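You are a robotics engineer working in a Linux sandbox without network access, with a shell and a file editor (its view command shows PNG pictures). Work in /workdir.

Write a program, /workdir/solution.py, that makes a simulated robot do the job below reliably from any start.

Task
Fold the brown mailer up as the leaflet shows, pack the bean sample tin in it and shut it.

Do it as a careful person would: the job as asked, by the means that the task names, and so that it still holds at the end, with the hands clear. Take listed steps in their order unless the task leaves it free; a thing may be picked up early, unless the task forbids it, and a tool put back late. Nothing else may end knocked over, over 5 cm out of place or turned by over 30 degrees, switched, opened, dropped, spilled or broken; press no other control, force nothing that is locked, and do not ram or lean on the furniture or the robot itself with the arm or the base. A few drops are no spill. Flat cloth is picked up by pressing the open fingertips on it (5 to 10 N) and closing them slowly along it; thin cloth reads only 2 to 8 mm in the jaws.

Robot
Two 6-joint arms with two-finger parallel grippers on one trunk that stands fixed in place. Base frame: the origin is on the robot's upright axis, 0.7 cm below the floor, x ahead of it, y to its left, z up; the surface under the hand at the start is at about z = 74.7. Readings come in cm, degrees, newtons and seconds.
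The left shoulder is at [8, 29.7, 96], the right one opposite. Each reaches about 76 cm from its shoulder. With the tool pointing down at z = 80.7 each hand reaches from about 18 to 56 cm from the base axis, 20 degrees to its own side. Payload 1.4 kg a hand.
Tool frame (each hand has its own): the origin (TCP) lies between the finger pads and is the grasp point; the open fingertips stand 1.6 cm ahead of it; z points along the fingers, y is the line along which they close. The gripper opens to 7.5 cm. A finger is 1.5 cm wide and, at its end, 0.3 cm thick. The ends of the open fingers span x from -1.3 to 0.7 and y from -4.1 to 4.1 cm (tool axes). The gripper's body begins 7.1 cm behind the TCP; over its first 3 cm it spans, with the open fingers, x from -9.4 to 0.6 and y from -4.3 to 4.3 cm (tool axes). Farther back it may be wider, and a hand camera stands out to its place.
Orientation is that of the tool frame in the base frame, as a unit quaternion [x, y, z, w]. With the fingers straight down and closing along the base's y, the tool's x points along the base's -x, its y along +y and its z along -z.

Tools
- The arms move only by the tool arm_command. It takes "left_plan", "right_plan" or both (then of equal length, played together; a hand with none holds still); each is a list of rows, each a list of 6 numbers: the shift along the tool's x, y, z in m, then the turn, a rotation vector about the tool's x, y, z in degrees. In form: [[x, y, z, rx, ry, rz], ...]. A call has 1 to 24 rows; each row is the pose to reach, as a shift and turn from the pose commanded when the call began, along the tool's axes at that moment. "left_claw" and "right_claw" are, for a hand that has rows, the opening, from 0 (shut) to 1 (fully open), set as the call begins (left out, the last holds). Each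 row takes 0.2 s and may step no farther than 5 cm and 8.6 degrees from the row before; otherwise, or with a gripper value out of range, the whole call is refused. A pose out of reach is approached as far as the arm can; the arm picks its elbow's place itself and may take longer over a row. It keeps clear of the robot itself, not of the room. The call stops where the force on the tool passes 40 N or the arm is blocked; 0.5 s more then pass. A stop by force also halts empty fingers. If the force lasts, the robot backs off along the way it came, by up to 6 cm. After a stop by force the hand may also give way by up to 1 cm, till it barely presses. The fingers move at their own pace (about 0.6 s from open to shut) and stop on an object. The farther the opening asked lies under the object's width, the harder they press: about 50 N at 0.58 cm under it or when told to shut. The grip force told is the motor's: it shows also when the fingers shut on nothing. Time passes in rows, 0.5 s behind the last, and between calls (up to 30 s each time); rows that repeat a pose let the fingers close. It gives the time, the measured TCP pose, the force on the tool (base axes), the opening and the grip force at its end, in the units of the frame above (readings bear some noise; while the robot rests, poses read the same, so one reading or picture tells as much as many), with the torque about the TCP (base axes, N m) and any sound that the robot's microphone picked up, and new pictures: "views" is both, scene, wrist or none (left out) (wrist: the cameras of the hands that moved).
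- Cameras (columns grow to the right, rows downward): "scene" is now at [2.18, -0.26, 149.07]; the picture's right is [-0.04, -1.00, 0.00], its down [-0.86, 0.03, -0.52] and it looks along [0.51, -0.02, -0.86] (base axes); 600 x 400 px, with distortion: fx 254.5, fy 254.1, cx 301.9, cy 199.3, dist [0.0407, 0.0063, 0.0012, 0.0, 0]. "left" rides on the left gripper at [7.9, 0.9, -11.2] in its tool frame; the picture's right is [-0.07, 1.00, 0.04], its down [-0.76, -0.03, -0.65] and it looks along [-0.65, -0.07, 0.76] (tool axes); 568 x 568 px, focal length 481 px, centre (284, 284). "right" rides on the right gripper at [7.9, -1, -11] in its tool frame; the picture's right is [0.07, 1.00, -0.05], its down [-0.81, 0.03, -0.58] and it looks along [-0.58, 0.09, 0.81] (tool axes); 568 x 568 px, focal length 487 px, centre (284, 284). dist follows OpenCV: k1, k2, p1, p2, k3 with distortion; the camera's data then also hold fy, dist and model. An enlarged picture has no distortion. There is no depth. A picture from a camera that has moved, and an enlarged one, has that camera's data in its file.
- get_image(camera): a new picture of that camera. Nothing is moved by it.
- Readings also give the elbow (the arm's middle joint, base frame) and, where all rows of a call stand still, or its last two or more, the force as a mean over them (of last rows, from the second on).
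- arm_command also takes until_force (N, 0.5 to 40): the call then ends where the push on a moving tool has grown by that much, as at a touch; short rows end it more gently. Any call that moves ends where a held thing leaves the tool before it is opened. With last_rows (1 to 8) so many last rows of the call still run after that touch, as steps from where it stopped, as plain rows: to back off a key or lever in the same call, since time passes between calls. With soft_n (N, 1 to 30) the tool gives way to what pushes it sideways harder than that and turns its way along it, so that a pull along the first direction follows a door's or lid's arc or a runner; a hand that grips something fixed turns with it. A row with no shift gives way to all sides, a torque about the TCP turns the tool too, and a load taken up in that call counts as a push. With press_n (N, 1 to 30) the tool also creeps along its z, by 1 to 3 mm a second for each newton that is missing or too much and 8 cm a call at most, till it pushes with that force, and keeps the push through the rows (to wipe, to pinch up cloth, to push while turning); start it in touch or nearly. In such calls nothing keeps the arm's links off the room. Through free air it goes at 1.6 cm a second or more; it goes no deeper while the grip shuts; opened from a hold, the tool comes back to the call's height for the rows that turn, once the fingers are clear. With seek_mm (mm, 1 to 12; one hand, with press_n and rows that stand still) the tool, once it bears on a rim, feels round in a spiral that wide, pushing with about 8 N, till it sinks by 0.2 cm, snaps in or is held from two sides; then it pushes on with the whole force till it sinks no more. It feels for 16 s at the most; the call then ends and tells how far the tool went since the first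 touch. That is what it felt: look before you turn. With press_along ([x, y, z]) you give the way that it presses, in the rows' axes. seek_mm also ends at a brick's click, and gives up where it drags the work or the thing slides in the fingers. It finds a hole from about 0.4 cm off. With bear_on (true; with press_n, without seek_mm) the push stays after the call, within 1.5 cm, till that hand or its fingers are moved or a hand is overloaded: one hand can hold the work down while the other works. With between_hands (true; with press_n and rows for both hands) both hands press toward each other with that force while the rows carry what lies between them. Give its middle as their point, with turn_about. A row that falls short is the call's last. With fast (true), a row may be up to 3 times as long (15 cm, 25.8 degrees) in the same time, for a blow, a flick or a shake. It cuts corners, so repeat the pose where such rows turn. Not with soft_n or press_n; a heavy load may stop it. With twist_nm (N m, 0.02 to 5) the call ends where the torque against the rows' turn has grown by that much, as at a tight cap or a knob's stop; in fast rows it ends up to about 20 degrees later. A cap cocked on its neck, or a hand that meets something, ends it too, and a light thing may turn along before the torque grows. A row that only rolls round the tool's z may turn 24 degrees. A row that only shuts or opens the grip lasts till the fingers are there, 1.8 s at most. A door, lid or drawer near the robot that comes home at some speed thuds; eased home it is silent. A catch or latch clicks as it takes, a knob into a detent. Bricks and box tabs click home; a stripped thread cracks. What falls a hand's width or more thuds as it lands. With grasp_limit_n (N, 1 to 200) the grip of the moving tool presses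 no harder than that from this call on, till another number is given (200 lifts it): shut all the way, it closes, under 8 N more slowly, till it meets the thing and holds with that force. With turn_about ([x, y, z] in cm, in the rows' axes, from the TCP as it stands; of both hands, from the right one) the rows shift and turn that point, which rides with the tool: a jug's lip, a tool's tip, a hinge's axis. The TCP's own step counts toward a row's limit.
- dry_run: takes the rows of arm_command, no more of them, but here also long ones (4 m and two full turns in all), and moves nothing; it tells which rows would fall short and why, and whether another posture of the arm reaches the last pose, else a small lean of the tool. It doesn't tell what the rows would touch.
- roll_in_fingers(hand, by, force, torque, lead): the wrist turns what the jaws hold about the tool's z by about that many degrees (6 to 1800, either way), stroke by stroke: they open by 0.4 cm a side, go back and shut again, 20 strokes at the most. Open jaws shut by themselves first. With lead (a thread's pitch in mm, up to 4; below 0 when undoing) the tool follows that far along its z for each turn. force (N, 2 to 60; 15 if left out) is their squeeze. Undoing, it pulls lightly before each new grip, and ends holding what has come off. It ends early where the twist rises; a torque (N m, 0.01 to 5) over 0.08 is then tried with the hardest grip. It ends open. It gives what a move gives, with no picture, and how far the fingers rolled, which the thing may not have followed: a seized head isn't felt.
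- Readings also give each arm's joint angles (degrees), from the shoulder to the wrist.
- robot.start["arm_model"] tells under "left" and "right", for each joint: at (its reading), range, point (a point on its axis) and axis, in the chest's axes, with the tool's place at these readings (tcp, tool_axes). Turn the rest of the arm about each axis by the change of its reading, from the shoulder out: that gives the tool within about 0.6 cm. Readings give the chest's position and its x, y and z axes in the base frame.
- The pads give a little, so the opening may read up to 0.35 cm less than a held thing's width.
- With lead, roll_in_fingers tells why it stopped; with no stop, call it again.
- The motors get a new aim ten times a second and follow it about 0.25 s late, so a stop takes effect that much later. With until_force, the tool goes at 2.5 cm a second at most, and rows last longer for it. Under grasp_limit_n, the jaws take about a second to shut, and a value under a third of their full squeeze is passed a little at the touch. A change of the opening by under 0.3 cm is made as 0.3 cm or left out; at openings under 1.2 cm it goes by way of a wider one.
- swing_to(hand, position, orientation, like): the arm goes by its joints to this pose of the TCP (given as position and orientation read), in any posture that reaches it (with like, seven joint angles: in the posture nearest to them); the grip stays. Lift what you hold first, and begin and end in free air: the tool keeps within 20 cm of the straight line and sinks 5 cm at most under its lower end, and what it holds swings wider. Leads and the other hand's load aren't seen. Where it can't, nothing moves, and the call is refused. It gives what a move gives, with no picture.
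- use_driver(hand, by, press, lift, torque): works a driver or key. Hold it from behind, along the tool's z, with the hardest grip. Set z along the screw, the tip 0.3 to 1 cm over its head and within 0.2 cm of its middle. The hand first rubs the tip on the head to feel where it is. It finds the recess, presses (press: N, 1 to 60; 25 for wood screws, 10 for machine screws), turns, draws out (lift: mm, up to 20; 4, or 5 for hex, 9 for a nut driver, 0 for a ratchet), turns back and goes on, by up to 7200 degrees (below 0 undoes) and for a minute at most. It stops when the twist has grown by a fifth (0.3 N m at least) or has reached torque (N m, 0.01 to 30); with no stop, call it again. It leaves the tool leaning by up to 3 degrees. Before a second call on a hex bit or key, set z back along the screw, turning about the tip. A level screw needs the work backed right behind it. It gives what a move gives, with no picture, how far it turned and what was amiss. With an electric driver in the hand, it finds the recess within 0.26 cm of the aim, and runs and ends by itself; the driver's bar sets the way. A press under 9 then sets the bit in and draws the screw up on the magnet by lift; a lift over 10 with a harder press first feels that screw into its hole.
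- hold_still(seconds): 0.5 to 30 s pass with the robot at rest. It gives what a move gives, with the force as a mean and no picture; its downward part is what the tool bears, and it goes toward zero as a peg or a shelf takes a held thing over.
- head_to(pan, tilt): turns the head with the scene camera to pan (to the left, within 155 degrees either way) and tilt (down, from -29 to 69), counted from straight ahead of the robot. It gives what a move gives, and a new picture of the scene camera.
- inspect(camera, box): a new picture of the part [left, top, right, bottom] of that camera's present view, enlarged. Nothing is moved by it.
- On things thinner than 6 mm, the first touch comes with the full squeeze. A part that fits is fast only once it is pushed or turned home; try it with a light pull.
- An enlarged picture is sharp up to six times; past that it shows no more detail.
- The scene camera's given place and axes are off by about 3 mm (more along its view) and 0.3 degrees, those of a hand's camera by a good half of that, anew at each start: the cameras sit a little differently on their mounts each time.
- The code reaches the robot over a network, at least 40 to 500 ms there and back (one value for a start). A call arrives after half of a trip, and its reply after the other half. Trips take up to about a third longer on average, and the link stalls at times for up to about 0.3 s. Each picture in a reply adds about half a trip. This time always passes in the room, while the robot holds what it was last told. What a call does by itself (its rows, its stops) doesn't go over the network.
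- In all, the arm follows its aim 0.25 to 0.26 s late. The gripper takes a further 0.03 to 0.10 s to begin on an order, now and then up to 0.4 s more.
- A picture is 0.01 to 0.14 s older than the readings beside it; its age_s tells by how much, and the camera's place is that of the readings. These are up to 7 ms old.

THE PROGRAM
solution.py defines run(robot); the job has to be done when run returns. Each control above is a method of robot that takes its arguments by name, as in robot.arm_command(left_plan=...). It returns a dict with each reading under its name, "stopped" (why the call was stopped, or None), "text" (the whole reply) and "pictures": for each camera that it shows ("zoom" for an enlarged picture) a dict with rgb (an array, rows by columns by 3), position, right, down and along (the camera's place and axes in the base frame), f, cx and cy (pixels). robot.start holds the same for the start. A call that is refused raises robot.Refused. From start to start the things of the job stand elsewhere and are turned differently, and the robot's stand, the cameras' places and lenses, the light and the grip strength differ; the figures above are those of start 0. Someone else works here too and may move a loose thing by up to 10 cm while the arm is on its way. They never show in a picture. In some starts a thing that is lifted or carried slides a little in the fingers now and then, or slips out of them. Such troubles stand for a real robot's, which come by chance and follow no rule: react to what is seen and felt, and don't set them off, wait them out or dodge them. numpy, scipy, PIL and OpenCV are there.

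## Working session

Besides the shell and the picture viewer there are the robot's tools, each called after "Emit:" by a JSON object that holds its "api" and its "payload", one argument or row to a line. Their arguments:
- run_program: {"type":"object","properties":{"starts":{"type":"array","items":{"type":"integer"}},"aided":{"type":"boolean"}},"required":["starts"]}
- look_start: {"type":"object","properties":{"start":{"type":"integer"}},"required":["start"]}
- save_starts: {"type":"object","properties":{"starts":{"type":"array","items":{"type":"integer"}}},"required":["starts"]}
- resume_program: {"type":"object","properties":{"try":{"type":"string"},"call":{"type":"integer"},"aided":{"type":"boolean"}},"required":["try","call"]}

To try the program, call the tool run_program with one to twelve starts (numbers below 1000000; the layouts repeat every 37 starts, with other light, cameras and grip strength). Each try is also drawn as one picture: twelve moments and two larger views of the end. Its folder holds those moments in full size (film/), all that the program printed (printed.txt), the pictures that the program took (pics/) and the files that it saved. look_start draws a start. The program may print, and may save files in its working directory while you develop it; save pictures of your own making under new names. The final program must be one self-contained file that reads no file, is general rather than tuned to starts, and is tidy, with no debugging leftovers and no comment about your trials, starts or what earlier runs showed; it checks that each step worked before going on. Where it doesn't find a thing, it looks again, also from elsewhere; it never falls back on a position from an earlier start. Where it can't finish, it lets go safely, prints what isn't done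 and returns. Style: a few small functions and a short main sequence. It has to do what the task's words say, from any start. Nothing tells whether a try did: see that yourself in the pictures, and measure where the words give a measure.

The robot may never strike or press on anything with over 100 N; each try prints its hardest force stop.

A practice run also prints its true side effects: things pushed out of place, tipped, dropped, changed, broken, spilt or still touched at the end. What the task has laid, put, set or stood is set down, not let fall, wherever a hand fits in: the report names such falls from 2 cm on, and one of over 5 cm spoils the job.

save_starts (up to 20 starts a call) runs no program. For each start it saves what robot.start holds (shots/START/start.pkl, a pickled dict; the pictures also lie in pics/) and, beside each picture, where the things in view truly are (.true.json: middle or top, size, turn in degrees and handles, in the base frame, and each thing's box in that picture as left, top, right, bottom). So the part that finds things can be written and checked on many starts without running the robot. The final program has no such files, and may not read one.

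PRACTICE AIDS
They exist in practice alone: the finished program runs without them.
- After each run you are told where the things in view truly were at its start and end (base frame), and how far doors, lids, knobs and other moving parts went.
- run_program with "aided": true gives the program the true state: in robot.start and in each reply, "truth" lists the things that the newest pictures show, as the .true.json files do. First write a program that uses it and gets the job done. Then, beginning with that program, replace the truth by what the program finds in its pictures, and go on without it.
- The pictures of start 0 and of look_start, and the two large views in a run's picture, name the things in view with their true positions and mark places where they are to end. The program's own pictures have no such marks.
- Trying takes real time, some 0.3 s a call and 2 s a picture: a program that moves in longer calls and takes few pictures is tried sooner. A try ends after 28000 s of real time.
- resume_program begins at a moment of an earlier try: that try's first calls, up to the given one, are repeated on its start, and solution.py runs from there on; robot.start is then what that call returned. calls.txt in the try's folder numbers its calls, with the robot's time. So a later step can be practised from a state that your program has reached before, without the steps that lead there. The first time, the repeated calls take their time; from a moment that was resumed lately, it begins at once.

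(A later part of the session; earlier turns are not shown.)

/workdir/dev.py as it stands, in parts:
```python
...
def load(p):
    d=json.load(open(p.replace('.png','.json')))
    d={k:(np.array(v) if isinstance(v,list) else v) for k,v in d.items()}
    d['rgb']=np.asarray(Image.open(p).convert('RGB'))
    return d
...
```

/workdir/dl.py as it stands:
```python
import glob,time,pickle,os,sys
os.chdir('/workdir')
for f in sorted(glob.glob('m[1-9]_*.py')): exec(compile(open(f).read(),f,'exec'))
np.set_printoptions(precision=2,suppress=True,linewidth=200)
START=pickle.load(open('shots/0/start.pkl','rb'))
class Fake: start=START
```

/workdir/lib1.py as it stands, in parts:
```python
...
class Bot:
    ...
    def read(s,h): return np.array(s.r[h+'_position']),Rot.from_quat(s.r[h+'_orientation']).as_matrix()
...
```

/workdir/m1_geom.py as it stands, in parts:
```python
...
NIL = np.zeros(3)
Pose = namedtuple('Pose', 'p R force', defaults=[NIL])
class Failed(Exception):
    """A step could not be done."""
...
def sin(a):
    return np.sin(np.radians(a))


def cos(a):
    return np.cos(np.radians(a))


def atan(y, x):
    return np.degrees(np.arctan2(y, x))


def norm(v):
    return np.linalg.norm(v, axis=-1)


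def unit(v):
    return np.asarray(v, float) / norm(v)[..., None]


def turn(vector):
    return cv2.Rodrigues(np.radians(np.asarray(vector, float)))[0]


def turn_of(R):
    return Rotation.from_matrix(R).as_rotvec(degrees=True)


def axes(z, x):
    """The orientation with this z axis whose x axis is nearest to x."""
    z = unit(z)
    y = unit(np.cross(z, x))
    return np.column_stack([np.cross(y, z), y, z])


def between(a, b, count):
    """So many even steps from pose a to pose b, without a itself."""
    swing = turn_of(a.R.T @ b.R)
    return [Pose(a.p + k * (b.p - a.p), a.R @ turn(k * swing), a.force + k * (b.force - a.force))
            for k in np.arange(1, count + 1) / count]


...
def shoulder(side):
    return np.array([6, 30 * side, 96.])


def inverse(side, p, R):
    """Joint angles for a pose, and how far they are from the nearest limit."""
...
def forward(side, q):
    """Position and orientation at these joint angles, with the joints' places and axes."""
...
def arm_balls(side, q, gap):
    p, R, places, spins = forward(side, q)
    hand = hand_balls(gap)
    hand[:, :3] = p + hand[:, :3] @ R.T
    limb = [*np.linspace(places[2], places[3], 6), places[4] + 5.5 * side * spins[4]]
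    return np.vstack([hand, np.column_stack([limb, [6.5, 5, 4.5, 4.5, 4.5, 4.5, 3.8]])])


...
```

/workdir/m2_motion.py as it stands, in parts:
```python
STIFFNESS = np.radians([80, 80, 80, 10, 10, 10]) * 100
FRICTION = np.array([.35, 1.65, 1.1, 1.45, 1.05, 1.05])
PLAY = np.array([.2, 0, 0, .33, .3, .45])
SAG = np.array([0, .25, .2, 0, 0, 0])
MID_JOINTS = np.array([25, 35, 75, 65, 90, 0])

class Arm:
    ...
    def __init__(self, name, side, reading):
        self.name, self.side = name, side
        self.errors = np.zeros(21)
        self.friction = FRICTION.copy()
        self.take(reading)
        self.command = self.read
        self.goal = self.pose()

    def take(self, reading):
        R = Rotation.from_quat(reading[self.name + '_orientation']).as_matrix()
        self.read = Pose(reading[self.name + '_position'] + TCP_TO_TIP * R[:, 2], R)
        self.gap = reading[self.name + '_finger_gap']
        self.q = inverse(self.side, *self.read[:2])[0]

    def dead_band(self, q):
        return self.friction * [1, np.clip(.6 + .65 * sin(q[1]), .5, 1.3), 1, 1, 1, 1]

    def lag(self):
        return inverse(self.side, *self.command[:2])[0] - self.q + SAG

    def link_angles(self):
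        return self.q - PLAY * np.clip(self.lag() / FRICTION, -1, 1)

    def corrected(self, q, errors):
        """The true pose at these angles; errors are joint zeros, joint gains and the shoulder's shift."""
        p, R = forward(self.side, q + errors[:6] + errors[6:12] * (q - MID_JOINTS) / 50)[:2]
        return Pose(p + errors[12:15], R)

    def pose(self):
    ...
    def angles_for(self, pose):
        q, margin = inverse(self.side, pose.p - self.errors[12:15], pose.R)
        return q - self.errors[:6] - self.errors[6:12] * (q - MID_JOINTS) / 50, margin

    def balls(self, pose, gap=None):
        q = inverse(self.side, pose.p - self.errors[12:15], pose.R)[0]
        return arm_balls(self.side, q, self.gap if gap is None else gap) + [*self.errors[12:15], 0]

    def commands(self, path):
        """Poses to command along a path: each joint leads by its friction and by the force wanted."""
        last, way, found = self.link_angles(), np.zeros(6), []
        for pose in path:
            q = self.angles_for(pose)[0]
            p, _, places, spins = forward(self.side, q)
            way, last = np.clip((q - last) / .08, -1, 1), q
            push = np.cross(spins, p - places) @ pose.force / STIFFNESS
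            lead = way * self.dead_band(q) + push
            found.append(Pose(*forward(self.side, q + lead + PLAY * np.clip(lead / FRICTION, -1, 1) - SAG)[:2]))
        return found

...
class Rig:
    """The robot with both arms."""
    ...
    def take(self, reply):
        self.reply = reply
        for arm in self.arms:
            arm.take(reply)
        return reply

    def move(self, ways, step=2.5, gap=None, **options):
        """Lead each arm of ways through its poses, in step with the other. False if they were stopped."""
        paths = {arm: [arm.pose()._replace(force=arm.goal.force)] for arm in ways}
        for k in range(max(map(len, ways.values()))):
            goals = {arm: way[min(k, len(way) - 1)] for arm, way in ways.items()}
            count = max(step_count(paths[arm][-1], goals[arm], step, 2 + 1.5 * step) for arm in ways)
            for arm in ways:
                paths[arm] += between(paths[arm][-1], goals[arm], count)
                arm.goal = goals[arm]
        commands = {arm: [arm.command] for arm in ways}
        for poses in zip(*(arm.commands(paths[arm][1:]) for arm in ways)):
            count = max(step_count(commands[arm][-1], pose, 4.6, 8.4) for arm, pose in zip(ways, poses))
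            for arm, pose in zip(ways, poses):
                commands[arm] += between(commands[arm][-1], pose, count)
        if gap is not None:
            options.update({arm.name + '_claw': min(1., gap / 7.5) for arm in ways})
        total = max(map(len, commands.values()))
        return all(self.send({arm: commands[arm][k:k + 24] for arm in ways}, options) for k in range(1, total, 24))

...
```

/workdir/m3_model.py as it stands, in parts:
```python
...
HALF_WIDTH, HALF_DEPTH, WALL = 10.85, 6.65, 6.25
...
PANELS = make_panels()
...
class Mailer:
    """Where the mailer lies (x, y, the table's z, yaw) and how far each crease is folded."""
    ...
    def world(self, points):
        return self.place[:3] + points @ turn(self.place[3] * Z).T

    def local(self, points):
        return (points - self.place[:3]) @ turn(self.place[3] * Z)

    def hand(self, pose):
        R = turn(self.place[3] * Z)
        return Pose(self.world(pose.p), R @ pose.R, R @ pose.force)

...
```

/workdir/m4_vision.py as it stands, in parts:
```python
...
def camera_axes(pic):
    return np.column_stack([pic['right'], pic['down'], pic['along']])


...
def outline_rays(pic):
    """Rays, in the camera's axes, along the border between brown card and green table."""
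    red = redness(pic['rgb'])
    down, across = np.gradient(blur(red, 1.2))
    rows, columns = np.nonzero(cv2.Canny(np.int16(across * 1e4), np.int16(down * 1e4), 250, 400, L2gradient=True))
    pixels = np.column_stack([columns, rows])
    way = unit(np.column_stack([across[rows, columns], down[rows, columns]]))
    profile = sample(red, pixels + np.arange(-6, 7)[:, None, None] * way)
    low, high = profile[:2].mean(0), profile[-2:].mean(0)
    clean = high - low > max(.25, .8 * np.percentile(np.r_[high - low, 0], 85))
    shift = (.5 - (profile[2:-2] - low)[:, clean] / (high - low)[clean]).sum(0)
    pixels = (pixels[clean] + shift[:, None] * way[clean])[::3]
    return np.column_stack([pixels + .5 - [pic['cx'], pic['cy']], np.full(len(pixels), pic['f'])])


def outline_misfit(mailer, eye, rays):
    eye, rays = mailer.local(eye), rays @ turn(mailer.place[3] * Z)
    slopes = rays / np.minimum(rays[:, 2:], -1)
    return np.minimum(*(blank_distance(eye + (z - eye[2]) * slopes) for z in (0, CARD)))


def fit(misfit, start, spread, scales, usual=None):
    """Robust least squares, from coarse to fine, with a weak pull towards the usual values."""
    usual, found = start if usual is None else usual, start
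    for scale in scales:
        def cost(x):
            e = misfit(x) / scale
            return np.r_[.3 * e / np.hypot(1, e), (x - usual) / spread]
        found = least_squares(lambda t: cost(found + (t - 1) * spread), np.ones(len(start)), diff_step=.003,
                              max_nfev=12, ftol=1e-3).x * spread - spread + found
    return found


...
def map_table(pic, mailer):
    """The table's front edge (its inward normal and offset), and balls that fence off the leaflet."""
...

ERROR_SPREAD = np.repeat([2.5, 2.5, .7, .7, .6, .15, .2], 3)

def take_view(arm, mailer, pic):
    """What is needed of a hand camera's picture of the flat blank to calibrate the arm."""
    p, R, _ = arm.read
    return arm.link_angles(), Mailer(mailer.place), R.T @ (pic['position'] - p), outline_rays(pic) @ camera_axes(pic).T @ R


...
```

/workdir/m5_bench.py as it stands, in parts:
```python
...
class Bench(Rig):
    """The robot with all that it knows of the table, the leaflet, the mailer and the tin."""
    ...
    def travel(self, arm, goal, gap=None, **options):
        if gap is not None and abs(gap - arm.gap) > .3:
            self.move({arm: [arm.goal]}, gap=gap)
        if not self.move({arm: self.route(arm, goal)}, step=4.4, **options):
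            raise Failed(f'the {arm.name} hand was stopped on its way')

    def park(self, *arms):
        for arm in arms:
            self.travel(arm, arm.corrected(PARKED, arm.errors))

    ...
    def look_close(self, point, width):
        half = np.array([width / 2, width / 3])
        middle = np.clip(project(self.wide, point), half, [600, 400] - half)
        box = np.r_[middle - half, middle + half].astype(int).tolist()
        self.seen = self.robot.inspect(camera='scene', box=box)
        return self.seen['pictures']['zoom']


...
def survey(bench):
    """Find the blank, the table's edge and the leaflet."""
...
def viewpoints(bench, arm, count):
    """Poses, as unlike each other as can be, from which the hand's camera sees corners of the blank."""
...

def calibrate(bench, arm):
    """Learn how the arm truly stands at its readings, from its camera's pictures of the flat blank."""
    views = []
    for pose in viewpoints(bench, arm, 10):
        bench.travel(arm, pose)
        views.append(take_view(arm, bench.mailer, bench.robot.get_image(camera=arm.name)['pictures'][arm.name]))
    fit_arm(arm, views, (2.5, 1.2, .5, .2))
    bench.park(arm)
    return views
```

View /tmp/m.png

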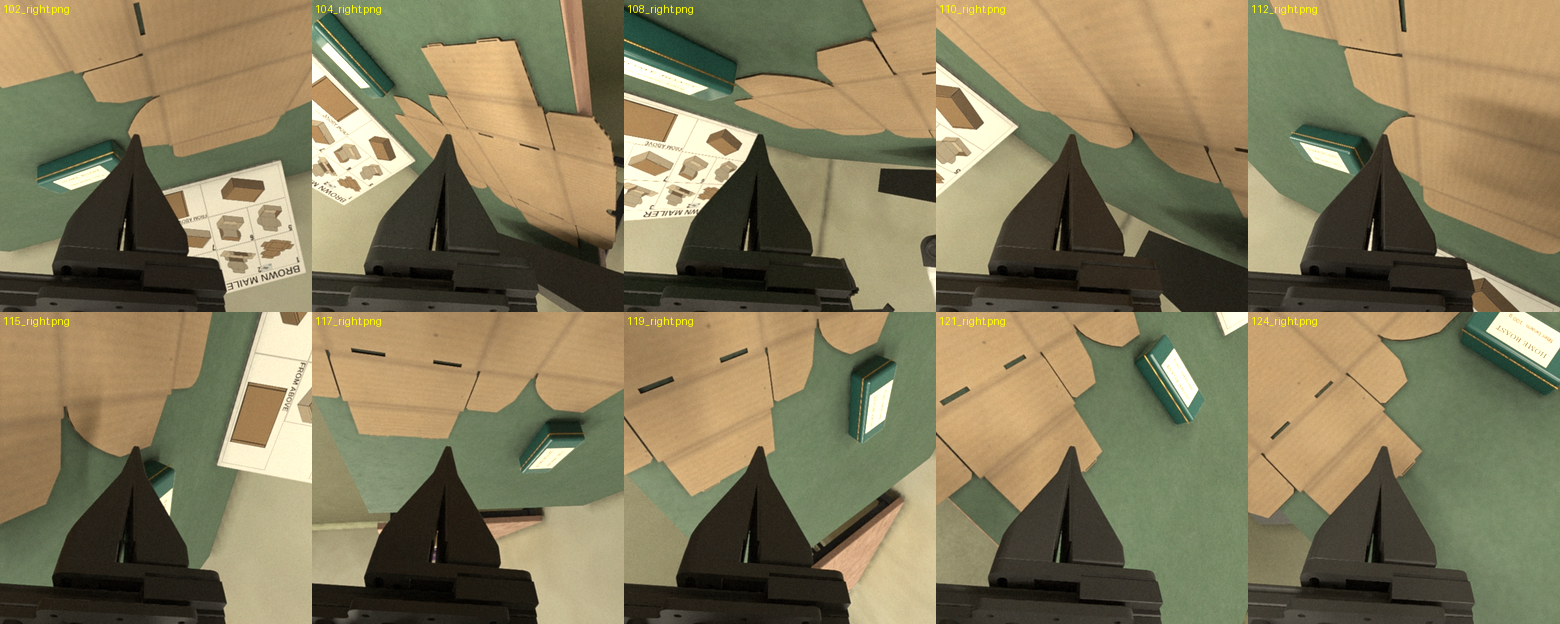

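```bash
cd /workdir && cat > /tmp/b.py <<'E'
exec(open('/workdir/dl.py').read())
out=pickle.load(open('/tmp/pv.pkl','rb'));G={}
def grav(side,q):
    p,R,pl,ax=forward(side,q);c=p+R@[-3.5,0,-12.5]
    t=np.cross(ax,c-pl)[:,2]*.09
    t[:3]+=np.cross(ax[:3],pl[3]-pl[:3])[:,2]*.12;t[:2]+=np.cross(ax[:2],pl[2]-pl[:2])[:,2]*.12;t[3]+=np.cross(ax[3],pl[4]+4*side*ax[4]-pl[3])[2]*.04
    return t
for s,h,ql,p,R,ok,er in out:
    if ok<.7: continue
    L=[l for l in pickle.load(open(f'runs/012_start{s}/log.pkl','rb'))[1] if l[0]==h];l=min(L,key=lambda l:norm(l[3]-ql));side=1 if h=='left' else -1
    G.setdefault((s,h),[]).append((l[3],l[2][-1]-l[3],grav(side,l[3]),p+R@er[15:18],R@turn(er[18:]),side))
KP=np.radians([80,80,80,10,10,10])
feats={'lag':lambda q,l,g:np.clip(l/FRICTION,-1,1),'g':lambda q,l,g:g/[1,5,3,1,.5,.1],'q':lambda q,l,g:(q-MID_JOINTS)/50,
 'tq':lambda q,l,g:np.tanh((l*KP+g)/[.3,.5,.5,.15,.15,.15]),'tq2':lambda q,l,g:np.tanh((l*KP+g)/.5),'tg':lambda q,l,g:np.tanh(g/.3),'q2':lambda q,l,g:((q-MID_JOINTS)/50)**2}
for use in (['lag','q'],['lag','q','g'],['tq','q'],['tq2','q'],['tq','g'],['tq','q','g'],['lag','q','g','tg'],['lag','q','q2'],['lag','q','g','tilt']):
    rs=[];P=[]
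    for k,D in G.items():
        us=[u for u in use if u!='tilt'];F=[np.array([feats[u](*d[:3]) for u in us]) for d in D]
        def res(t):
            o=[];B=turn(np.r_[t[15:17]*('tilt' in use),0])
            for d,f in zip(D,F):
                p,R=forward(d[5],d[0]+t[:6]+(t[17:].reshape(-1,6)*f).sum(0))[:2];p=shoulder(d[5])+B@(p-shoulder(d[5]));R=B@R
                o.append(np.r_[p+t[6:9]+R@t[9:12]-d[3],turn_of(R@turn(t[12:15])@d[4].T)*.25])
            return np.array(o)
        pr=.1/np.r_[[2.5]*6,[.6]*3,[.15]*3,[.2]*3,.5,.5,[.7]*6*len(us)]
        r=least_squares(lambda t:np.r_[res(t).ravel(),t*pr],np.zeros(len(pr)));rs.append(np.sqrt((res(r.x)**2).mean()));P.append(r.x[17:])
    print(use,np.array(rs)*10);print('   mean',np.mean(P,0));print('   sd  ',np.std(P,0))
E
python3 /tmp/b.py
```

```text
['lag', 'q'] [0.78 0.68 0.74 0.91 0.62 0.73]
   mean [-0.15 -0.09  0.02 -0.13 -0.2  -0.31 -0.03  0.02 -0.49 -0.47 -0.03 -0.01]
   sd   [0.03 0.1  0.11 0.05 0.09 0.24 0.12 0.2  0.23 0.19 0.23 0.03]
['lag', 'q', 'g'] [0.73 0.65 0.7  0.86 0.61 0.63]
   mean [-0.16 -0.12 -0.   -0.08 -0.19 -0.32 -0.06 -0.08 -0.29 -0.24 -0.06  0.    0.   -0.2  -0.19 -0.44 -0.02 -0.04]
   sd   [0.03 0.06 0.1  0.08 0.08 0.22 0.11 0.4  0.14 0.15 0.26 0.04 0.   0.3  0.22 0.23 0.08 0.18]
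['tq', 'q'] [0.75 0.9  0.77 0.92 0.61 1.02]
   mean [-0.15  0.05 -0.08 -0.2  -0.25 -0.3  -0.04  0.04 -0.41 -0.5   0.07 -0.01]
   sd   [0.03 0.01 0.02 0.13 0.09 0.25 0.13 0.26 0.12 0.29 0.22 0.04]
['tq2', 'q'] [0.76 0.9  0.76 0.89 0.63 1.01]
   mean [-0.18  0.04 -0.08 -0.33 -0.43 -0.49 -0.04  0.05 -0.4  -0.41  0.15 -0.01]
   sd   [0.03 0.01 0.02 0.19 0.17 0.39 0.11 0.26 0.11 0.24 0.26 0.04]
['tq', 'g'] [0.81 0.93 0.81 0.94 0.63 0.91]
   mean [-0.18  0.09 -0.03 -0.11 -0.25 -0.3  -0.   -0.33 -0.18 -0.64  0.04  0.  ]
   sd   [0.03 0.02 0.05 0.14 0.09 0.23 0.   0.16 0.36 0.48 0.22 0.12]
['tq', 'q', 'g'] [0.72 0.86 0.76 0.89 0.61 0.89]
   mean [-0.15  0.08 -0.04 -0.1  -0.25 -0.33 -0.08 -0.17 -0.24 -0.34  0.    0.01  0.   -0.26 -0.16 -0.37  0.03 -0.  ]
   sd   [0.03 0.04 0.05 0.16 0.08 0.23 0.12 0.42 0.12 0.19 0.23 0.05 0.   0.37 0.24 0.41 0.14 0.21]
['lag', 'q', 'g', 'tg'] [0.73 0.65 0.7  0.86 0.58 0.63]
   mean [-0.15 -0.12  0.   -0.07 -0.19 -0.32 -0.06 -0.08 -0.28 -0.26 -0.    0.   -0.   -0.21 -0.17 -0.28  0.04 -0.03  0.    0.11 -0.05 -0.23 -0.1  -0.01]
   sd   [0.03 0.06 0.09 0.09 0.09 0.21 0.11 0.4  0.14 0.13 0.27 0.04 0.   0.3  0.21 0.38 0.07 0.16 0.   0.07 0.03 0.19 0.12 0.05]
['lag', 'q', 'q2'] [0.75 0.66 0.71 0.84 0.6  0.72]
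   mean [-0.15 -0.1   0.02 -0.1  -0.2  -0.28  0.03  0.06 -0.39 -0.59  0.01 -0.01 -0.    0.15 -0.08 -0.07  0.01  0.  ]
   sd   [0.05 0.09 0.1  0.06 0.1  0.17 0.15 0.2  0.17 0.18 0.23 0.05 0.22 0.31 0.15 0.09 0.19 0.06]
['lag', 'q', 'g', 'tilt'] [0.67 0.6  0.63 0.76 0.48 0.57]
   mean [-0.16 -0.09  0.01 -0.12 -0.21 -0.31 -0.07 -0.08 -0.31 -0.22 -0.17  0.   -0.   -0.13 -0.09 -0.39 -0.15 -0.04]
   sd   [0.02 0.04 0.07 0.1  0.07 0.2  0.1  0.32 0.14 0.13 0.22 0.04 0.   0.16 0.16 0.22 0.07 0.16]
```

```bash
cd /workdir && cat > /tmp/c.py <<'E'
exec(open('/tmp/b.py').read().split('for s,h,ql')[0])
for j in range(6):
  for s in (0,4,11):
    LOG=pickle.load(open(f'runs/012_start{s}/log.pkl','rb'))[1];o=''
    for h,side in (('left',1),('right',-1)):
        A=[];y=[]
        for l in LOG:
            if l[0]!=h or l[4].any(): continue
            v=l[2][-1][j]-l[2][0][j]
            if abs(v)<.5 or (l[2][-1][j]-l[2][-2][j])*(l[2][-2][j]-l[2][0][j])<=0 or abs(l[3][j]-l[1][j])<1: continue
            g=grav(side,l[3])[j];sg=np.sign(v);A.append([sg,sg*abs(g),1,g,v/5]);y.append(l[2][-1][j]-l[3][j])
        A=np.array(A);y=np.array(y);c=np.linalg.solve(A.T@A+.02*np.eye(5),A.T@y);o+='%s %.2f %d   '%(c,(y-A@c).std(),len(y))
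    print(j+1,o)
E
python3 /tmp/c.py
```

```text
1 [ 0.58  0.   -0.07  0.   -0.34] 0.17 33   [ 0.39  0.   -0.05  0.   -0.24] 0.14 32   
1 [ 0.51  0.   -0.11  0.   -0.2 ] 0.13 37   [ 0.52  0.   -0.11  0.   -0.16] 0.15 34   
1 [ 0.5   0.    0.01  0.   -0.09] 0.17 35   [ 0.42  0.    0.02  0.   -0.19] 0.12 32   
2 [ 0.43  0.14 -0.37 -0.03 -0.24] 0.23 40   [ 0.95  0.11  0.02  0.02 -0.43] 0.24 33   
2 [ 0.67  0.12  0.06  0.02 -0.15] 0.24 36   [ 0.86  0.11  0.23  0.04 -0.22] 0.23 35   
2 [ 0.74  0.11 -0.05  0.   -0.31] 0.20 39   [ 0.53  0.15 -0.2  -0.   -0.52] 0.25 36   
3 [-0.16  0.21  0.09  0.07  0.38] 0.37 40   [ 2.42 -0.24 -2.08 -0.32  0.23] 0.33 29   
3 [-0.4   0.25  0.7   0.17  0.28] 0.25 37   [-0.02  0.14  0.19  0.09  0.32] 0.33 35   
3 [0.02 0.17 0.1  0.05 0.22] 0.32 43   [-1.32  0.46  0.62  0.16  0.26] 0.26 33   
4 [ 1.38  0.33 -0.02  0.12  0.4 ] 0.21 40   [ 0.87 -0.03 -1.47 -1.72  1.36] 0.56 31   
4 [ 1.13  0.51  0.06 -0.03  0.44] 0.30 36   [1.26 0.18 0.2  0.26 0.56] 0.23 37   
4 [ 0.92  0.22 -0.    0.04  0.58] 0.30 40   [ 1.17 -0.05 -0.16 -0.19  0.77] 0.27 36   
5 [ 0.89  0.36 -0.01  0.38  0.55] 0.13 35   [ 0.85  0.25 -0.06 -0.18  0.67] 0.18 24   
5 [ 1.08  0.01 -0.01  0.1   0.54] 0.17 29   [1.05 0.65 0.01 0.21 0.65] 0.13 27   
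5 [ 1.15  0.14  0.   -0.09  0.6 ] 0.14 37   [ 1.11 -0.1  -0.    0.65  0.61] 0.17 31   
6 [ 0.85  0.75 -0.12  0.26  0.49] 0.13 37   [0.54 0.64 0.06 1.09 0.57] 0.18 24   
6 [ 0.78  0.22 -0.09 -0.05  0.59] 0.17 36   [ 0.84 -0.52 -0.01 -0.27  0.6 ] 0.12 32   
6 [ 0.96 -0.   -0.03  0.03  0.51] 0.23 29   [0.78 0.95 0.03 0.14 0.56] 0.16 27   
```

```bash
cd /workdir && cat > /tmp/c.py <<'E'
exec(open('/workdir/dl.py').read())
import json
for s in range(20):
    T={}
    for f in glob.glob(f'shots/{s}/pics/*.true.json'):
        for t in json.load(open(f))['things']: T[t['name']]=t
    st=pickle.load(open(f'shots/{s}/start.pkl','rb'));m=T['brown mailer']
    e,f=map_table(st['pictures']['scene'],Mailer([*m['centre'],m['yaw']]))
    print(s,*[(n[:4],np.round(T[n]['centre'][:2]).astype(int).tolist(),int(T[n]['yaw'])) for n in('brown mailer','bean sample tin','leaflet') if n in T],int(atan(e[0][1],e[0][0])),int(e[1]))
E
python3 /tmp/c.py
```

```text
0 ('brow', [41, 20], -98) ('bean', [40, -21], -19) -7 23
1 ('brow', [41, 20], -22) ('bean', [70, 0], -65) 48 21
2 ('brow', [28, 23], -75) ('bean', [63, 22], 79) -34 -11
3 ('brow', [38, -2], -86) ('bean', [58, -27], -24) 30 17
4 ('brow', [35, 11], -18) ('bean', [58, -18], 92) 43 11
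5 ('brow', [30, 8], -46) ('bean', [62, -14], -175) 40 12
6 ('brow', [45, -1], -55) ('bean', [64, -27], 135) 37 19
7 ('brow', [33, 15], -83) ('bean', [50, -12], -62) 11 13
8 ('brow', [32, 1], -41) ('bean', [56, -23], -167) 36 14
9 ('brow', [31, 15], -64) ('bean', [66, 3], 35) 48 13
10 ('brow', [43, 8], -48) ('bean', [71, 4], 148) 78 0
11 ('brow', [30, 6], -39) ('bean', [63, 9], 149) 64 16
12 ('brow', [45, 1], -33) ('bean', [73, -34], -172) 36 19
13 ('brow', [38, 8], -59) ('bean', [62, -21], -91) 32 17
14 ('brow', [33, 5], -52) ('bean', [59, -2], 129) 64 15
15 ('brow', [42, 18], -93) ('bean', [53, -18], 7) 13 23
16 ('brow', [30, 18], -30) ('bean', [67, 14], 26) 59 14
17 ('brow', [31, 12], -9) ('bean', [60, -8], -93) ('leaf', [57, 48], -42) 47 13
18 ('brow', [37, 10], -54) ('bean', [55, -18], -71) 38 16
19 ('brow', [32, 13], -45) ('bean', [65, 18], 39) 48 -3
```

```bash
cd /workdir && python3 - <<'E'
s=open('m2_motion.py').read()
s=s.replace("FRICTION = np.array([.35, 1.65, 1.1, 1.45, 1.05, 1.05])","FRICTION = np.array([.42, 1.65, 1.0, 1.4, 1.1, 1.0])")
s=s.replace("PLAY = np.array([.2, 0, 0, .33, .3, .45])","PLAY = np.array([.16, .1, 0, .15, .22, .33])")
s=s.replace("SAG = np.array([0, .25, .2, 0, 0, 0])\n","""USUAL_ERRORS = -.45 * np.isin(np.arange(24), (8, 9))
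ERROR_SPREAD = np.repeat([2.5, 2.5, .3, .3, .6, .2, .15, .2], 3)
""")
s=s.replace("""        self.errors = np.zeros(21)
        self.friction = FRICTION.copy()
""","""        self.errors, self.friction, self.sag = USUAL_ERRORS, FRICTION, np.zeros(6)
""")
s=s.replace("+ SAG","+ self.sag").replace("- SAG","- self.sag")
s=s.replace("""joint gains and the shoulder's shift.""","""joint gains, the shoulder's shift and tilt.""")
s=s.replace("""        return Pose(p + errors[12:15], R)
""","""        tilt = turn(errors[15:18])
        return Pose(tilt @ (p - shoulder(self.side)) + shoulder(self.side) + errors[12:15], tilt @ R)
""")
s=s.replace("""        q, margin = inverse(self.side, pose.p - self.errors[12:15], pose.R)
""","""        back, root = turn(-self.errors[15:18]), shoulder(self.side)
        q, margin = inverse(self.side, back @ (pose.p - self.errors[12:15] - root) + root, back @ pose.R)
""")
s=s.replace("""        q = inverse(self.side, pose.p - self.errors[12:15], pose.R)[0]
        return arm_balls(self.side, q, self.gap if gap is None else gap) + [*self.errors[12:15], 0]
""","""        return arm_balls(self.side, inverse(self.side, *pose[:2])[0], self.gap if gap is None else gap)

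    def learn_friction(self, rests):
        \"\"\"Fit each joint's friction and sag to how far it trailed its command at these rests.\"\"\"
        bands = np.array([self.dead_band(q) * np.sign(lag) * (abs(lag) > .4 * self.dead_band(q)) for q, lag in rests])
        lags = np.array([lag for _, lag in rests]) * (bands != 0)
        terms = [np.column_stack([band, band != 0]) for band in bands.T]
        scale, bias = np.transpose([np.linalg.solve(A.T @ A + np.eye(2), A.T @ extra)
                                    for A, extra in zip(terms, (lags - bands).T)])
        self.friction, self.sag = self.friction * (1 + scale), self.sag - bias
""")
s=s.replace("""        commands = {arm: [arm.command] for arm in ways}
""","""        for path in paths.values():
            path.insert(-1, between(*path[-2:], 4)[2])
        commands = {arm: [arm.command] for arm in ways}
""")
s=s.replace("way, last = np.clip((q - last) / .08, -1, 1), q","way, last = np.clip(.7 * way + (q - last) / .08, -1, 1), q")
open('m2_motion.py','w').write(s)

s=open('m4_vision.py').read()
s=s.replace("""    clean = high - low > max(.25, .8 * np.percentile(np.r_[high - low, 0], 85))
""","""    step = (high - low) * (high > .04) * (low > -.55)
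    clean = step > max(.25, .8 * np.percentile(np.r_[step, 0], 85))
""")
a=s.index("ERROR_SPREAD")
s=s[:a]+'''def take_view(arm, pic):
    """What is needed of a hand camera's picture: the joint angles, and the eye and rays in the hand's axes."""
    p, R, _ = arm.read
    return arm.link_angles(), R.T @ (pic['position'] - p), outline_rays(pic) @ camera_axes(pic).T @ R


def camera_mount(arm, q, errors):
    p, R, _ = arm.corrected(q, errors)
    return Pose(p + R @ errors[18:21], R @ turn(errors[21:]))


def locate_hand(arm, mailer, view, scales):
    """The pose of the camera's mount at which the flat blank looks as in this view, or None."""
    q, eye, rays = view
    p, R, _ = camera_mount(arm, q, arm.errors)
    rays = rays[abs(outline_misfit(mailer, p + R @ eye, rays @ R.T)) < 2.5 * scales[0]]

    def misfit(x):
        return outline_misfit(mailer, p + x[:3] + turn(x[3:]) @ R @ eye, rays @ (turn(x[3:]) @ R).T)
    found = fit(misfit, np.zeros(6), np.repeat([.7, 2.5], 3), scales)
    if np.sum(abs(misfit(found)) < .1) < max(80, .6 * len(rays)):
        return None
    return Pose(p + found[:3], turn(found[3:]) @ R)


def fit_arm(arm, mailer, views):
    """Fit the arm's errors to its views of the flat blank. Gives the number of views that agree."""
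    def misfit(errors):
        pairs = [(camera_mount(arm, q, errors), pose) for q, pose in seen if pose is not None]
        return np.ravel([[a.p - b.p, turn_of(a.R @ b.R.T) / 4] for a, b in pairs])
    for scales in ((1.6, .6, .2, .06), (.5, .2, .06)):
        seen = [(view[0], locate_hand(arm, mailer, view, scales)) for view in views]
        arm.errors = fit(misfit, arm.errors, 12 * ERROR_SPREAD, (1, .3), USUAL_ERRORS)
    return np.sum(norm(misfit(arm.errors).reshape(-1, 6)) < .5)

'''
s=s.replace("diff_step=.003","diff_step=.001")
open('m4_vision.py','w').write(s)
s=open('m5_bench.py').read()
a=s.index("def calibrate")
s=s[:a]+'''def calibrate(bench, arm):
    """Learn how the arm truly stands at its readings, from its camera's pictures of the flat blank."""
    views, rests = [], []
    for pose in viewpoints(bench, arm, 11):
        bench.travel(arm, pose)
        bench.take(bench.robot.hold_still(seconds=.5))
        rests.append((arm.q, arm.lag()))
        views.append(take_view(arm, bench.robot.get_image(camera=arm.name)['pictures'][arm.name]))
    arm.learn_friction(rests)
    agreeing = fit_arm(arm, bench.mailer, views)
    bench.park(arm)
    return agreeing

'''
open('m5_bench.py','w').write(s)
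E
cat > /tmp/a.py <<'E'
exec(open('/workdir/dl.py').read())
b=Bench(Fake)
for s in (0,4,11):
    D,LOG=pickle.load(open(f'runs/012_start{s}/log.pkl','rb'))
    for a in b.arms:
        vs,T=D[a.name];a.errors=USUAL_ERRORS;W=[(q,e,r) for q,pl,e,r in vs];m=Mailer(vs[0][1]);t=time.time()
        n=fit_arm(a,m,W[:10]);E=[];t=time.time()-t
        for v in W[10:]:
            p=locate_hand(a,m,v,(.5,.2,.06))
            if p: E.append(p.p-camera_mount(a,v[0],a.errors).p)
        tz=[]
        for q,z in T:
            P=a.corrected(q,a.errors);tz.append(min((P.p+P.R@[x,y,0])[2] for x in(-.5,.6) for y in(-.25,.25))-z)
        print(s,a.name,n,len(E),np.sqrt((np.array(E)**2).mean(0)),np.array(tz),round(t,1))
E
python3 /tmp/a.py; head -5 runs/012_start0/calls.txt | cut -c1-150
```

```text
0 left 10 10 [0.11 0.1  0.15] [-0.05 -0.1  -0.13 -0.12 -0.17] 0.8
0 right 10 10 [0.08 0.12 0.15] [-0.1] 0.8
4 left 10 10 [0.08 0.14 0.09] [-0.09 -0.15 -0.19 -0.16 -0.16] 0.8
4 right 10 10 [0.07 0.07 0.12] [-0.42 -0.39 -0.38] 0.7
11 left 10 9 [0.1  0.09 0.11] [-0.2  -0.19 -0.2  -0.2  -0.13] 0.7
11 right 7 10 [0.1  0.11 0.24] [-0.18 -0.14 -0.06 -0.06] 0.8
1 3.3 s arm_command
2 8.9 s arm_command
3 14.5 s arm_command
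4 17.6 s arm_command
5 18.9 s head_to
```

```bash
cd /workdir
cat > m6_skills.py <<'E'

# ---------------------------------------------------------------- handling card

def tip(point, z, x=-V, force=NIL):
    return Pose(np.array(point, float), axes(z, x), np.array(force, float))


def slant(right, front=0):
    """The way the fingers point when the hand leans so far to the right and to the front."""
    return unit([-sin(right) * cos(front), sin(front), -cos(right) * cos(front)])


def shifted(pose, by, force=NIL):
    return Pose(pose.p + by, pose.R, np.array(force, float))


def reach(bench, arm, pose, gap=0):
    bench.travel(arm, bench.mailer.hand(pose), gap)


def stroke(bench, arm, poses, step=1., **options):
    """Lead a hand through poses that are given in the mailer's axes."""
    if not bench.move({arm: [bench.mailer.hand(pose) for pose in poses]}, step, **options):
        raise Failed(f'the {arm.name} hand was stopped')


def rise(bench, arm, height=4):
    now = arm.pose()
    bench.move({arm: [now, shifted(now, height * Z)]}, 1.5)


def hold(bench, arm, pose, force=22):
    reach(bench, arm, shifted(pose, 3 * Z))
    stroke(bench, arm, [pose, shifted(pose, NIL, -force / 2 * Z), shifted(pose, NIL, -force * Z)])


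def radial(name, angle):
    """The way a panel extends, and its face's normal, when it is folded so far off a flat parent."""
    out = PANELS[name].out
    return out * cos(angle) + Z * sin(angle), Z * cos(angle) - out * sin(angle)


def pry(bench, arm, name, edge, z, x, top):
    """Butt the fingertips against a flat panel's free edge and lift it by friction, so that it stays ajar."""
    out = PANELS[name].out
    length = (edge - PANELS[name].hinge) @ out + .2
    root = edge - (length - .2) * out
    reach(bench, arm, tip(edge + 1.6 * out + 3 * Z, z, x))
    stroke(bench, arm, [tip(edge + 1.1 * out, z, x), tip(edge + 1.1 * out, z, x, -6 * Z),
                        tip(edge + .2 * out, z, x, -6 * Z - 5 * out), tip(edge + .2 * out, z, x, -6 * Z - 12 * out)], .7)
    way = []
    for angle in (0, 2, *range(5, top + 1, 3)):
        along, normal = radial(name, angle)
        way.append(tip(root + length * along, z, x, normal * np.interp(angle, [0, 2, 15, 30], [-4, -3, 0, 2]) - 12 * along))
    stroke(bench, arm, way)
    note(bench, 'pried', arm)
    stroke(bench, arm, [shifted(way[-1], NIL), shifted(way[-1], 3 * out + Z)])


def drag(bench, place, spots):
    """Press both hands on the card and slide it to a new place."""
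    start = bench.mailer.place
    grips = {arm: axes(turn(-90 * Z) @ slant(-20 * arm.side, 15), -U) for arm in bench.arms}
    stages = [Mailer(p) for p in np.linspace(start, place, int(abs(place[3] - start[3]) / 6) + 2)]
    ways = {arm: [Pose(m.world(np.array(spots[arm], float)), grips[arm], -12 * Z) for m in stages] for arm in bench.arms}
    for arm, way in ways.items():
        bench.travel(arm, shifted(way[0], 3 * Z), 0)
        way[1:] = [b._replace(force=b.force + 5 * unit(b.p - a.p)) for a, b in zip(way, way[1:])]
    bench.move({arm: [shifted(way[0], NIL), *way, shifted(way[-1], NIL), shifted(way[-1], 3 * Z)]
                for arm, way in ways.items()}, 1.)
    bench.mailer.place = np.array(place, float)

E
cat > xd.py <<'E'

# ---- dev helpers
import pickle, time, os
np.set_printoptions(precision=1, suppress=True, linewidth=200)
_take = Rig.take
def take(self, reply):
    for l in reply['text'].split('\n'):
        if not l.startswith(('t:', 'left_', 'right_', 'chest', 'head')) and 'joints allow' not in l and 'pics/' not in l: print('  >>', l[:230])
    return _take(self, reply)
Rig.take = take
class Count:
    def __init__(s, robot, n=0): s.r, s.n, s.start, s.Refused = robot, n, robot.start, robot.Refused
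    def __getattr__(s, k):
        def f(**kw):
            r = getattr(s.r, k)(**kw); s.n += 1; return r
        return f
def short(n): return n.replace('brown mailer', '').replace(' wall', '').replace('lid wing', 'wing').replace(' flap', '').strip()
def true_place(truth):
    T = {short(t['name']): t for t in truth}; m = T.get('')
    if m is None: return None
    A = [(0, 0)]; B = [m['centre'][:2]]
    for n in ('front', 'back', 'left outer', 'right outer'):
        if n in T: A += [PANELS[n].hinge[:2]]; B += [T[n]['pivot'][:2]]
    A = np.array(A) @ [1, 1j]; B = np.array(B) @ [1, 1j]
    a = np.angle(((B - B.mean()) * np.conj(A - A.mean())).sum() + 10 * np.exp(1j * np.radians(m['yaw']))); o = B.mean() - A.mean() * np.exp(1j * a)
    return np.array([o.real, o.imag, m['centre'][2], np.degrees(a), m['tilt']])
SHOTS = []
USE_TRUTH = True
def note(b, tag='', arm=None):
    pic = b.look_close(b.mailer.world(4 * V + 5 * Z), 240); T = b.seen.get('truth')
    if T is None: return
    p = true_place(T); o = ''
    if not hasattr(b, 'bias'): b.bias = b.mailer.place - p[:4]; b.tf = dict(b.mailer.folds)
    if arm: o += '%s tip %s err %s m%d ' % (arm.name[0], b.mailer.local(arm.pose().p), b.mailer.local(arm.pose().p) - b.mailer.local(arm.goal.p), arm.angles_for(arm.goal)[1])
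    if p is not None:
        d = p[:4] + b.bias - b.mailer.place
        if norm(d[:3]) > .2 or abs(d[3]) > .8 or p[4]: o += 'MOVED %s tilt %d ' % (d, p[4])
        if USE_TRUTH: b.mailer.place += d * [1, 1, 0, 1]
    for t in T:
        n = short(t['name'])
        if 'now' in t:
            if abs(t['now'] - b.tf[n]) > 1.5: o += '%s=%.0f ' % (n.replace('left ', 'L').replace('right ', 'R'), t['now'])
            b.tf[n] = t['now']
            if USE_TRUTH: b.mailer.folds[n] = t['now']
    print(b.robot.n, tag, o)
    SHOTS.append((tag, pic, None if p is None else p[:4] + b.bias, dict(b.tf), np.vstack([a.balls(a.pose()) for a in b.arms])))
def save(b, name):
    r = b.robot; b.robot = None; st = dict(b.__dict__); st['arms'] = [a.__dict__ for a in b.arms]; st['mailer'] = b.mailer.__dict__; del st['left'], st['right']
    pickle.dump((r.n, st), open(name + '.ck', 'wb')) if False else open(name + '.ck', 'wb').write(pickle.dumps((r.n, plain(st)))); b.robot = r; print('CHECKPOINT', name, r.n)
def plain(x):
    if isinstance(x, Pose): return ('POSE', *x)
    if isinstance(x, dict): return {k: plain(v) for k, v in x.items()}
    if isinstance(x, list): return [plain(v) for v in x]
    return x
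def restore(robot, path):
    n, st = pickle.load(open('/workdir/runs/' + path + '.ck', 'rb')); b = Bench(Count(robot, n))
    for a, d in zip(b.arms, st.pop('arms')): a.__dict__.update({k: Pose(*v[1:]) if isinstance(v, tuple) else v for k, v in d.items()})
    b.mailer.__dict__.update(st.pop('mailer')); b.__dict__.update(st); return b
def run(robot):
    try: main(robot)
    finally: pickle.dump(SHOTS, open('shots.pkl', 'wb'))
E
cat > x3.py <<'E'
def lid_way(s, angles):
    way=[]
    for a in angles:
        along,n=radial('back',a)
        way.append(tip(HALF_DEPTH*V+np.interp(a,[0,70,110],[14.3,14.3,12])*along-np.interp(a,[0,60,120,160],[-.3,.7,.7,.2])*n+s*U*np.interp(a,[0,30,80],[14,13.2,10.5]),slant(s*np.interp(a,[90,160],[45,35]),np.interp(a,[0,60],[20,0]))))
    return way
def main(robot):
    b=Bench(Count(robot));survey(b);note(b);L,R=b.arms
    for a in b.arms: print(calibrate(b,a),a.friction,a.sag)
    save(b,'cal')
    drag(b,[42,5,b.mailer.place[2],-90],{L:(-10,8,.3),R:(12,-3,.3)});note(b,'dragged',L)
    save(b,'dragged')
    hold(b,R,tip((6,17,.3),slant(25,30)))
    pry(b,L,'left wing',np.array([-15.05,20,0]),slant(-15,20),-V,38);note(b,'released',L)
    rise(b,R);hold(b,R,tip((5,0,.3),slant(35,15)),12)
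    w=lid_way(-1,range(0,86,5))
    reach(b,L,shifted(w[0],-3*U+2*Z));stroke(b,L,[shifted(w[0],-2.5*U),w[0]]);note(b,'under',L)
    stroke(b,L,w[:5]);note(b,'20',L);stroke(b,L,w[5:],1.5);note(b,'85',L)
    stroke(b,L,w[:5:-1]+[shifted(w[6],-5*U)],2);note(b,'released',L)
    rise(b,R);hold(b,R,tip((20,0,.3),slant(30,10)),12)
    w=lid_way(-1,range(30,161,5));stroke(b,L,w,1.5);note(b,'160',L)
    stroke(b,L,w[:6:-1]+[shifted(w[7],-8*U)],2);note(b,'released',L)
    rise(b,R);b.park(R)
    save(b,'back')
    hold(b,L,tip((-6,2,.3),slant(-40,10)))
    pry(b,R,'front',np.array([4.,-12.9,0]),slant(20,12),U,38);note(b,'released',R)
E
./mk x3.py
```

```text
(no output)
```

Emit:
{"api": "run_program", "payload": {
  "starts": [3],
  "aided": true
}}

```text
start 3: the program crashed; ended at 315 s after 130 calls; force stops 0; side effects: roast box right inner is still touched; picture: runs/013_start3/film.png
truly, at the start (base frame, cm): brown mailer middle [37.5, -1.5, 75.0], turned -86.0 degrees; bean sample tin middle [57.6, -26.7, 76.5], turned -24.0 degrees; brown mailer inside top [37.9, -1.5, 75.1], turned -86.0 degrees; brown mailer right inner wall middle [38.9, -22.4, 75.0], turned to 0.0 degrees (shut 90.0, open 0.0); brown mailer right wall top middle [38.6, -18.9, 75.0], turned to 0.0 degrees (shut 90.0, open 0.0); brown mailer right outer wall middle [38.4, -15.5, 75.0], turned to 0.0 degrees (shut 90.0, open 0.0); brown mailer right front ear middle [28.7, -15.6, 75.0], turned to -0.0 degrees (shut 90.0, open 0.0); brown mailer left front ear middle [26.9, 11.3, 75.0], turned to -0.0 degrees (shut 90.0, open 0.0); brown mailer front wall middle [27.7, -2.2, 75.0], turned to 0.0 degrees (shut 90.0, open 0.0); brown mailer right back ear middle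 [48.0, -14.3, 75.0], turned to 0.0 degrees (shut 90.0, open 0.0); brown mailer left outer wall middle [36.5, 12.5, 75.0], turned to 0.0 degrees (shut 90.0, open 0.0); brown mailer left wall top middle [36.3, 15.9, 75.0], turned to 0.0 degrees (shut 90.0, open 0.0); brown mailer left inner wall middle [36.1, 19.4, 75.0], turned to 0.0 degrees (shut 90.0, open 0.0); brown mailer left back ear middle [46.2, 12.6, 75.0], turned to 0.0 degrees (shut 90.0, open 0.0); brown mailer back wall middle [47.3, -0.8, 75.0], turned to -0.0 degrees (shut 90.0, open 0.0); brown mailer right lid wing middle [57.8, -12.2, 75.0], turned to 0.0 degrees (shut 90.0, open 0.0)
truly, at the end (base frame, cm): brown mailer middle [40.8, 3.0, 75.0], turned -90.0 degrees; bean sample tin middle [57.6, -26.7, 76.5], turned -24.0 degrees; brown mailer inside top [41.2, 3.0, 75.2], turned -90.0 degrees; brown mailer right inner wall middle [40.6, -18.0, 75.0], turned to 0.0 degrees (shut 90.0, open 0.0); brown mailer right wall top middle [40.7, -14.5, 75.0], turned to -0.0 degrees (shut 90.0, open 0.0); brown mailer right outer wall middle [40.7, -11.0, 75.0], turned to -0.0 degrees (shut 90.0, open 0.0); brown mailer right front ear middle [31.0, -10.5, 75.0], turned to 0.0 degrees (shut 90.0, open 0.0); brown mailer right back ear middle [50.4, -10.6, 75.0], turned to 0.0 degrees (shut 90.0, open 0.0); brown mailer left back ear middle [50.5, 16.4, 75.0], turned to 0.0 degrees (shut 90.0, open 0.0); brown mailer left lid wing middle [60.4, 14.9, 75.0], turned to 0.0 degrees (shut 90.0, open 0.0); brown mailer left inner wall middle [40.9, 23.9, 75.0], turned to -0.0 degrees (shut 90.0, open 0.0); brown mailer left wall top middle [40.9, 20.4, 75.0], turned to -0.0 degrees (shut 90.0, open 0.0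); brown mailer left outer wall middle [40.8, 17.0, 75.0], turned to 0.0 degrees (shut 90.0, open 0.0); brown mailer right lid wing middle [60.3, -9.2, 75.0], turned to 0.1 degrees (shut 90.0, open 0.0); brown mailer front wall middle [31.0, 3.0, 75.0], turned to 0.0 degrees (shut 90.0, open 0.0); brown mailer back wall middle [50.6, 2.9, 75.0], turned to -0.0 degrees (shut 90.0, open 0.0)
truly, parts that move: brown mailer right inner wall turns from 90 (shut) to 0 (open) degrees: 0 at the start, 0 to 0 on the way, 0 at the end; brown mailer right wall top turns from 90 (shut) to 0 (open) degrees: 0 at the start, 0 to 0.2 on the way, -0 at the end; brown mailer right outer wall turns from 90 (shut) to 0 (open) degrees: 0 at the start, 0 to 0 on the way, -0 at the end; brown mailer right front ear turns from 90 (shut) to 0 (open) degrees: -0 at the start, -0 to -0 on the way, 0 at the end; brown mailer left front ear turns from 90 (shut) to 0 (open) degrees: -0 at the start, -0 to -0 on the way, 0 at the end; brown mailer front wall turns from 90 (shut) to 0 (open) degrees: 0 at the start, 0 to 0 on the way, 0 at the end; brown mailer right back ear turns from 90 (shut) to 0 (open) degrees: 0 at the start, 0 to 0 on the way, 0 at the end; brown mailer left outer wall turns from 90 (shut) to 0 (open) degrees: 0 at the start, 0 to 0 on the way, 0 at the end
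8  
11 [0.5 1.7 1.1 1.3 1.  0.8] [0.  0.1 0.3 0.  0.1 0.2]
11 [0.4 1.7 1.2 1.5 1.  0.8] [ 0.   0.3  0.2 -0.1  0.1  0.2]
CHECKPOINT cal 96
102 dragged l tip [-9.7  8.   3.4] err [0.3 0.  0.1] m55 MOVED [-1.3 -1.7  0.  -0.3] tilt 0 
CHECKPOINT dragged 102
108 pried l tip [-14.6  19.7   1.1] err [-0.5 -0.3 -2.3] m12 Lwing=11 
110 released l tip [-17.1  19.8   4.1] err [-0.  -0.2 -0.3] m13 Lwing=0 
116 under l tip [-14.8  21.    0.3] err [-0.8  0.1  0. ] m16 
118 20 l tip [-13.5  20.1   4.8] err [-0.   0.  -0.1] m2 
120 85 l tip [-10.4   8.5  13.2] err [ 0.1  0.  -0.1] m20 
122 released l tip [-18.2  17.9   7.4] err [ 0.  -1.2  0.4] m-6 
128 160 l tip [-10.5  -4.6   4.2] err [ 0.  -0.1 -0.1] m53 
  >> left hand out of reach, approached as far as the arm can: row 2 (row 2: joint 4 at its end (1 is at the shoulder); short by 0.5 cm and 1.0 degrees)
Traceback (most recent call last):
  File "solution.py", line 819, in run
    try: main(robot)
         ~~~~^^^^^^^
  File "solution.py", line 842, in main
    stroke(b,L,w[:6:-1]+[shifted(w[7],-8*U)],2);note(b,'released',L)
    ~~~~~~^^^^^^^^^^^^^^^^^^^^^^^^^^^^^^^^^^^^^
  File "solution.py", line 711, in stroke
    raise Failed(f'the {arm.name} hand was stopped')
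<run_path>.Failed: the left hand was stopped
```

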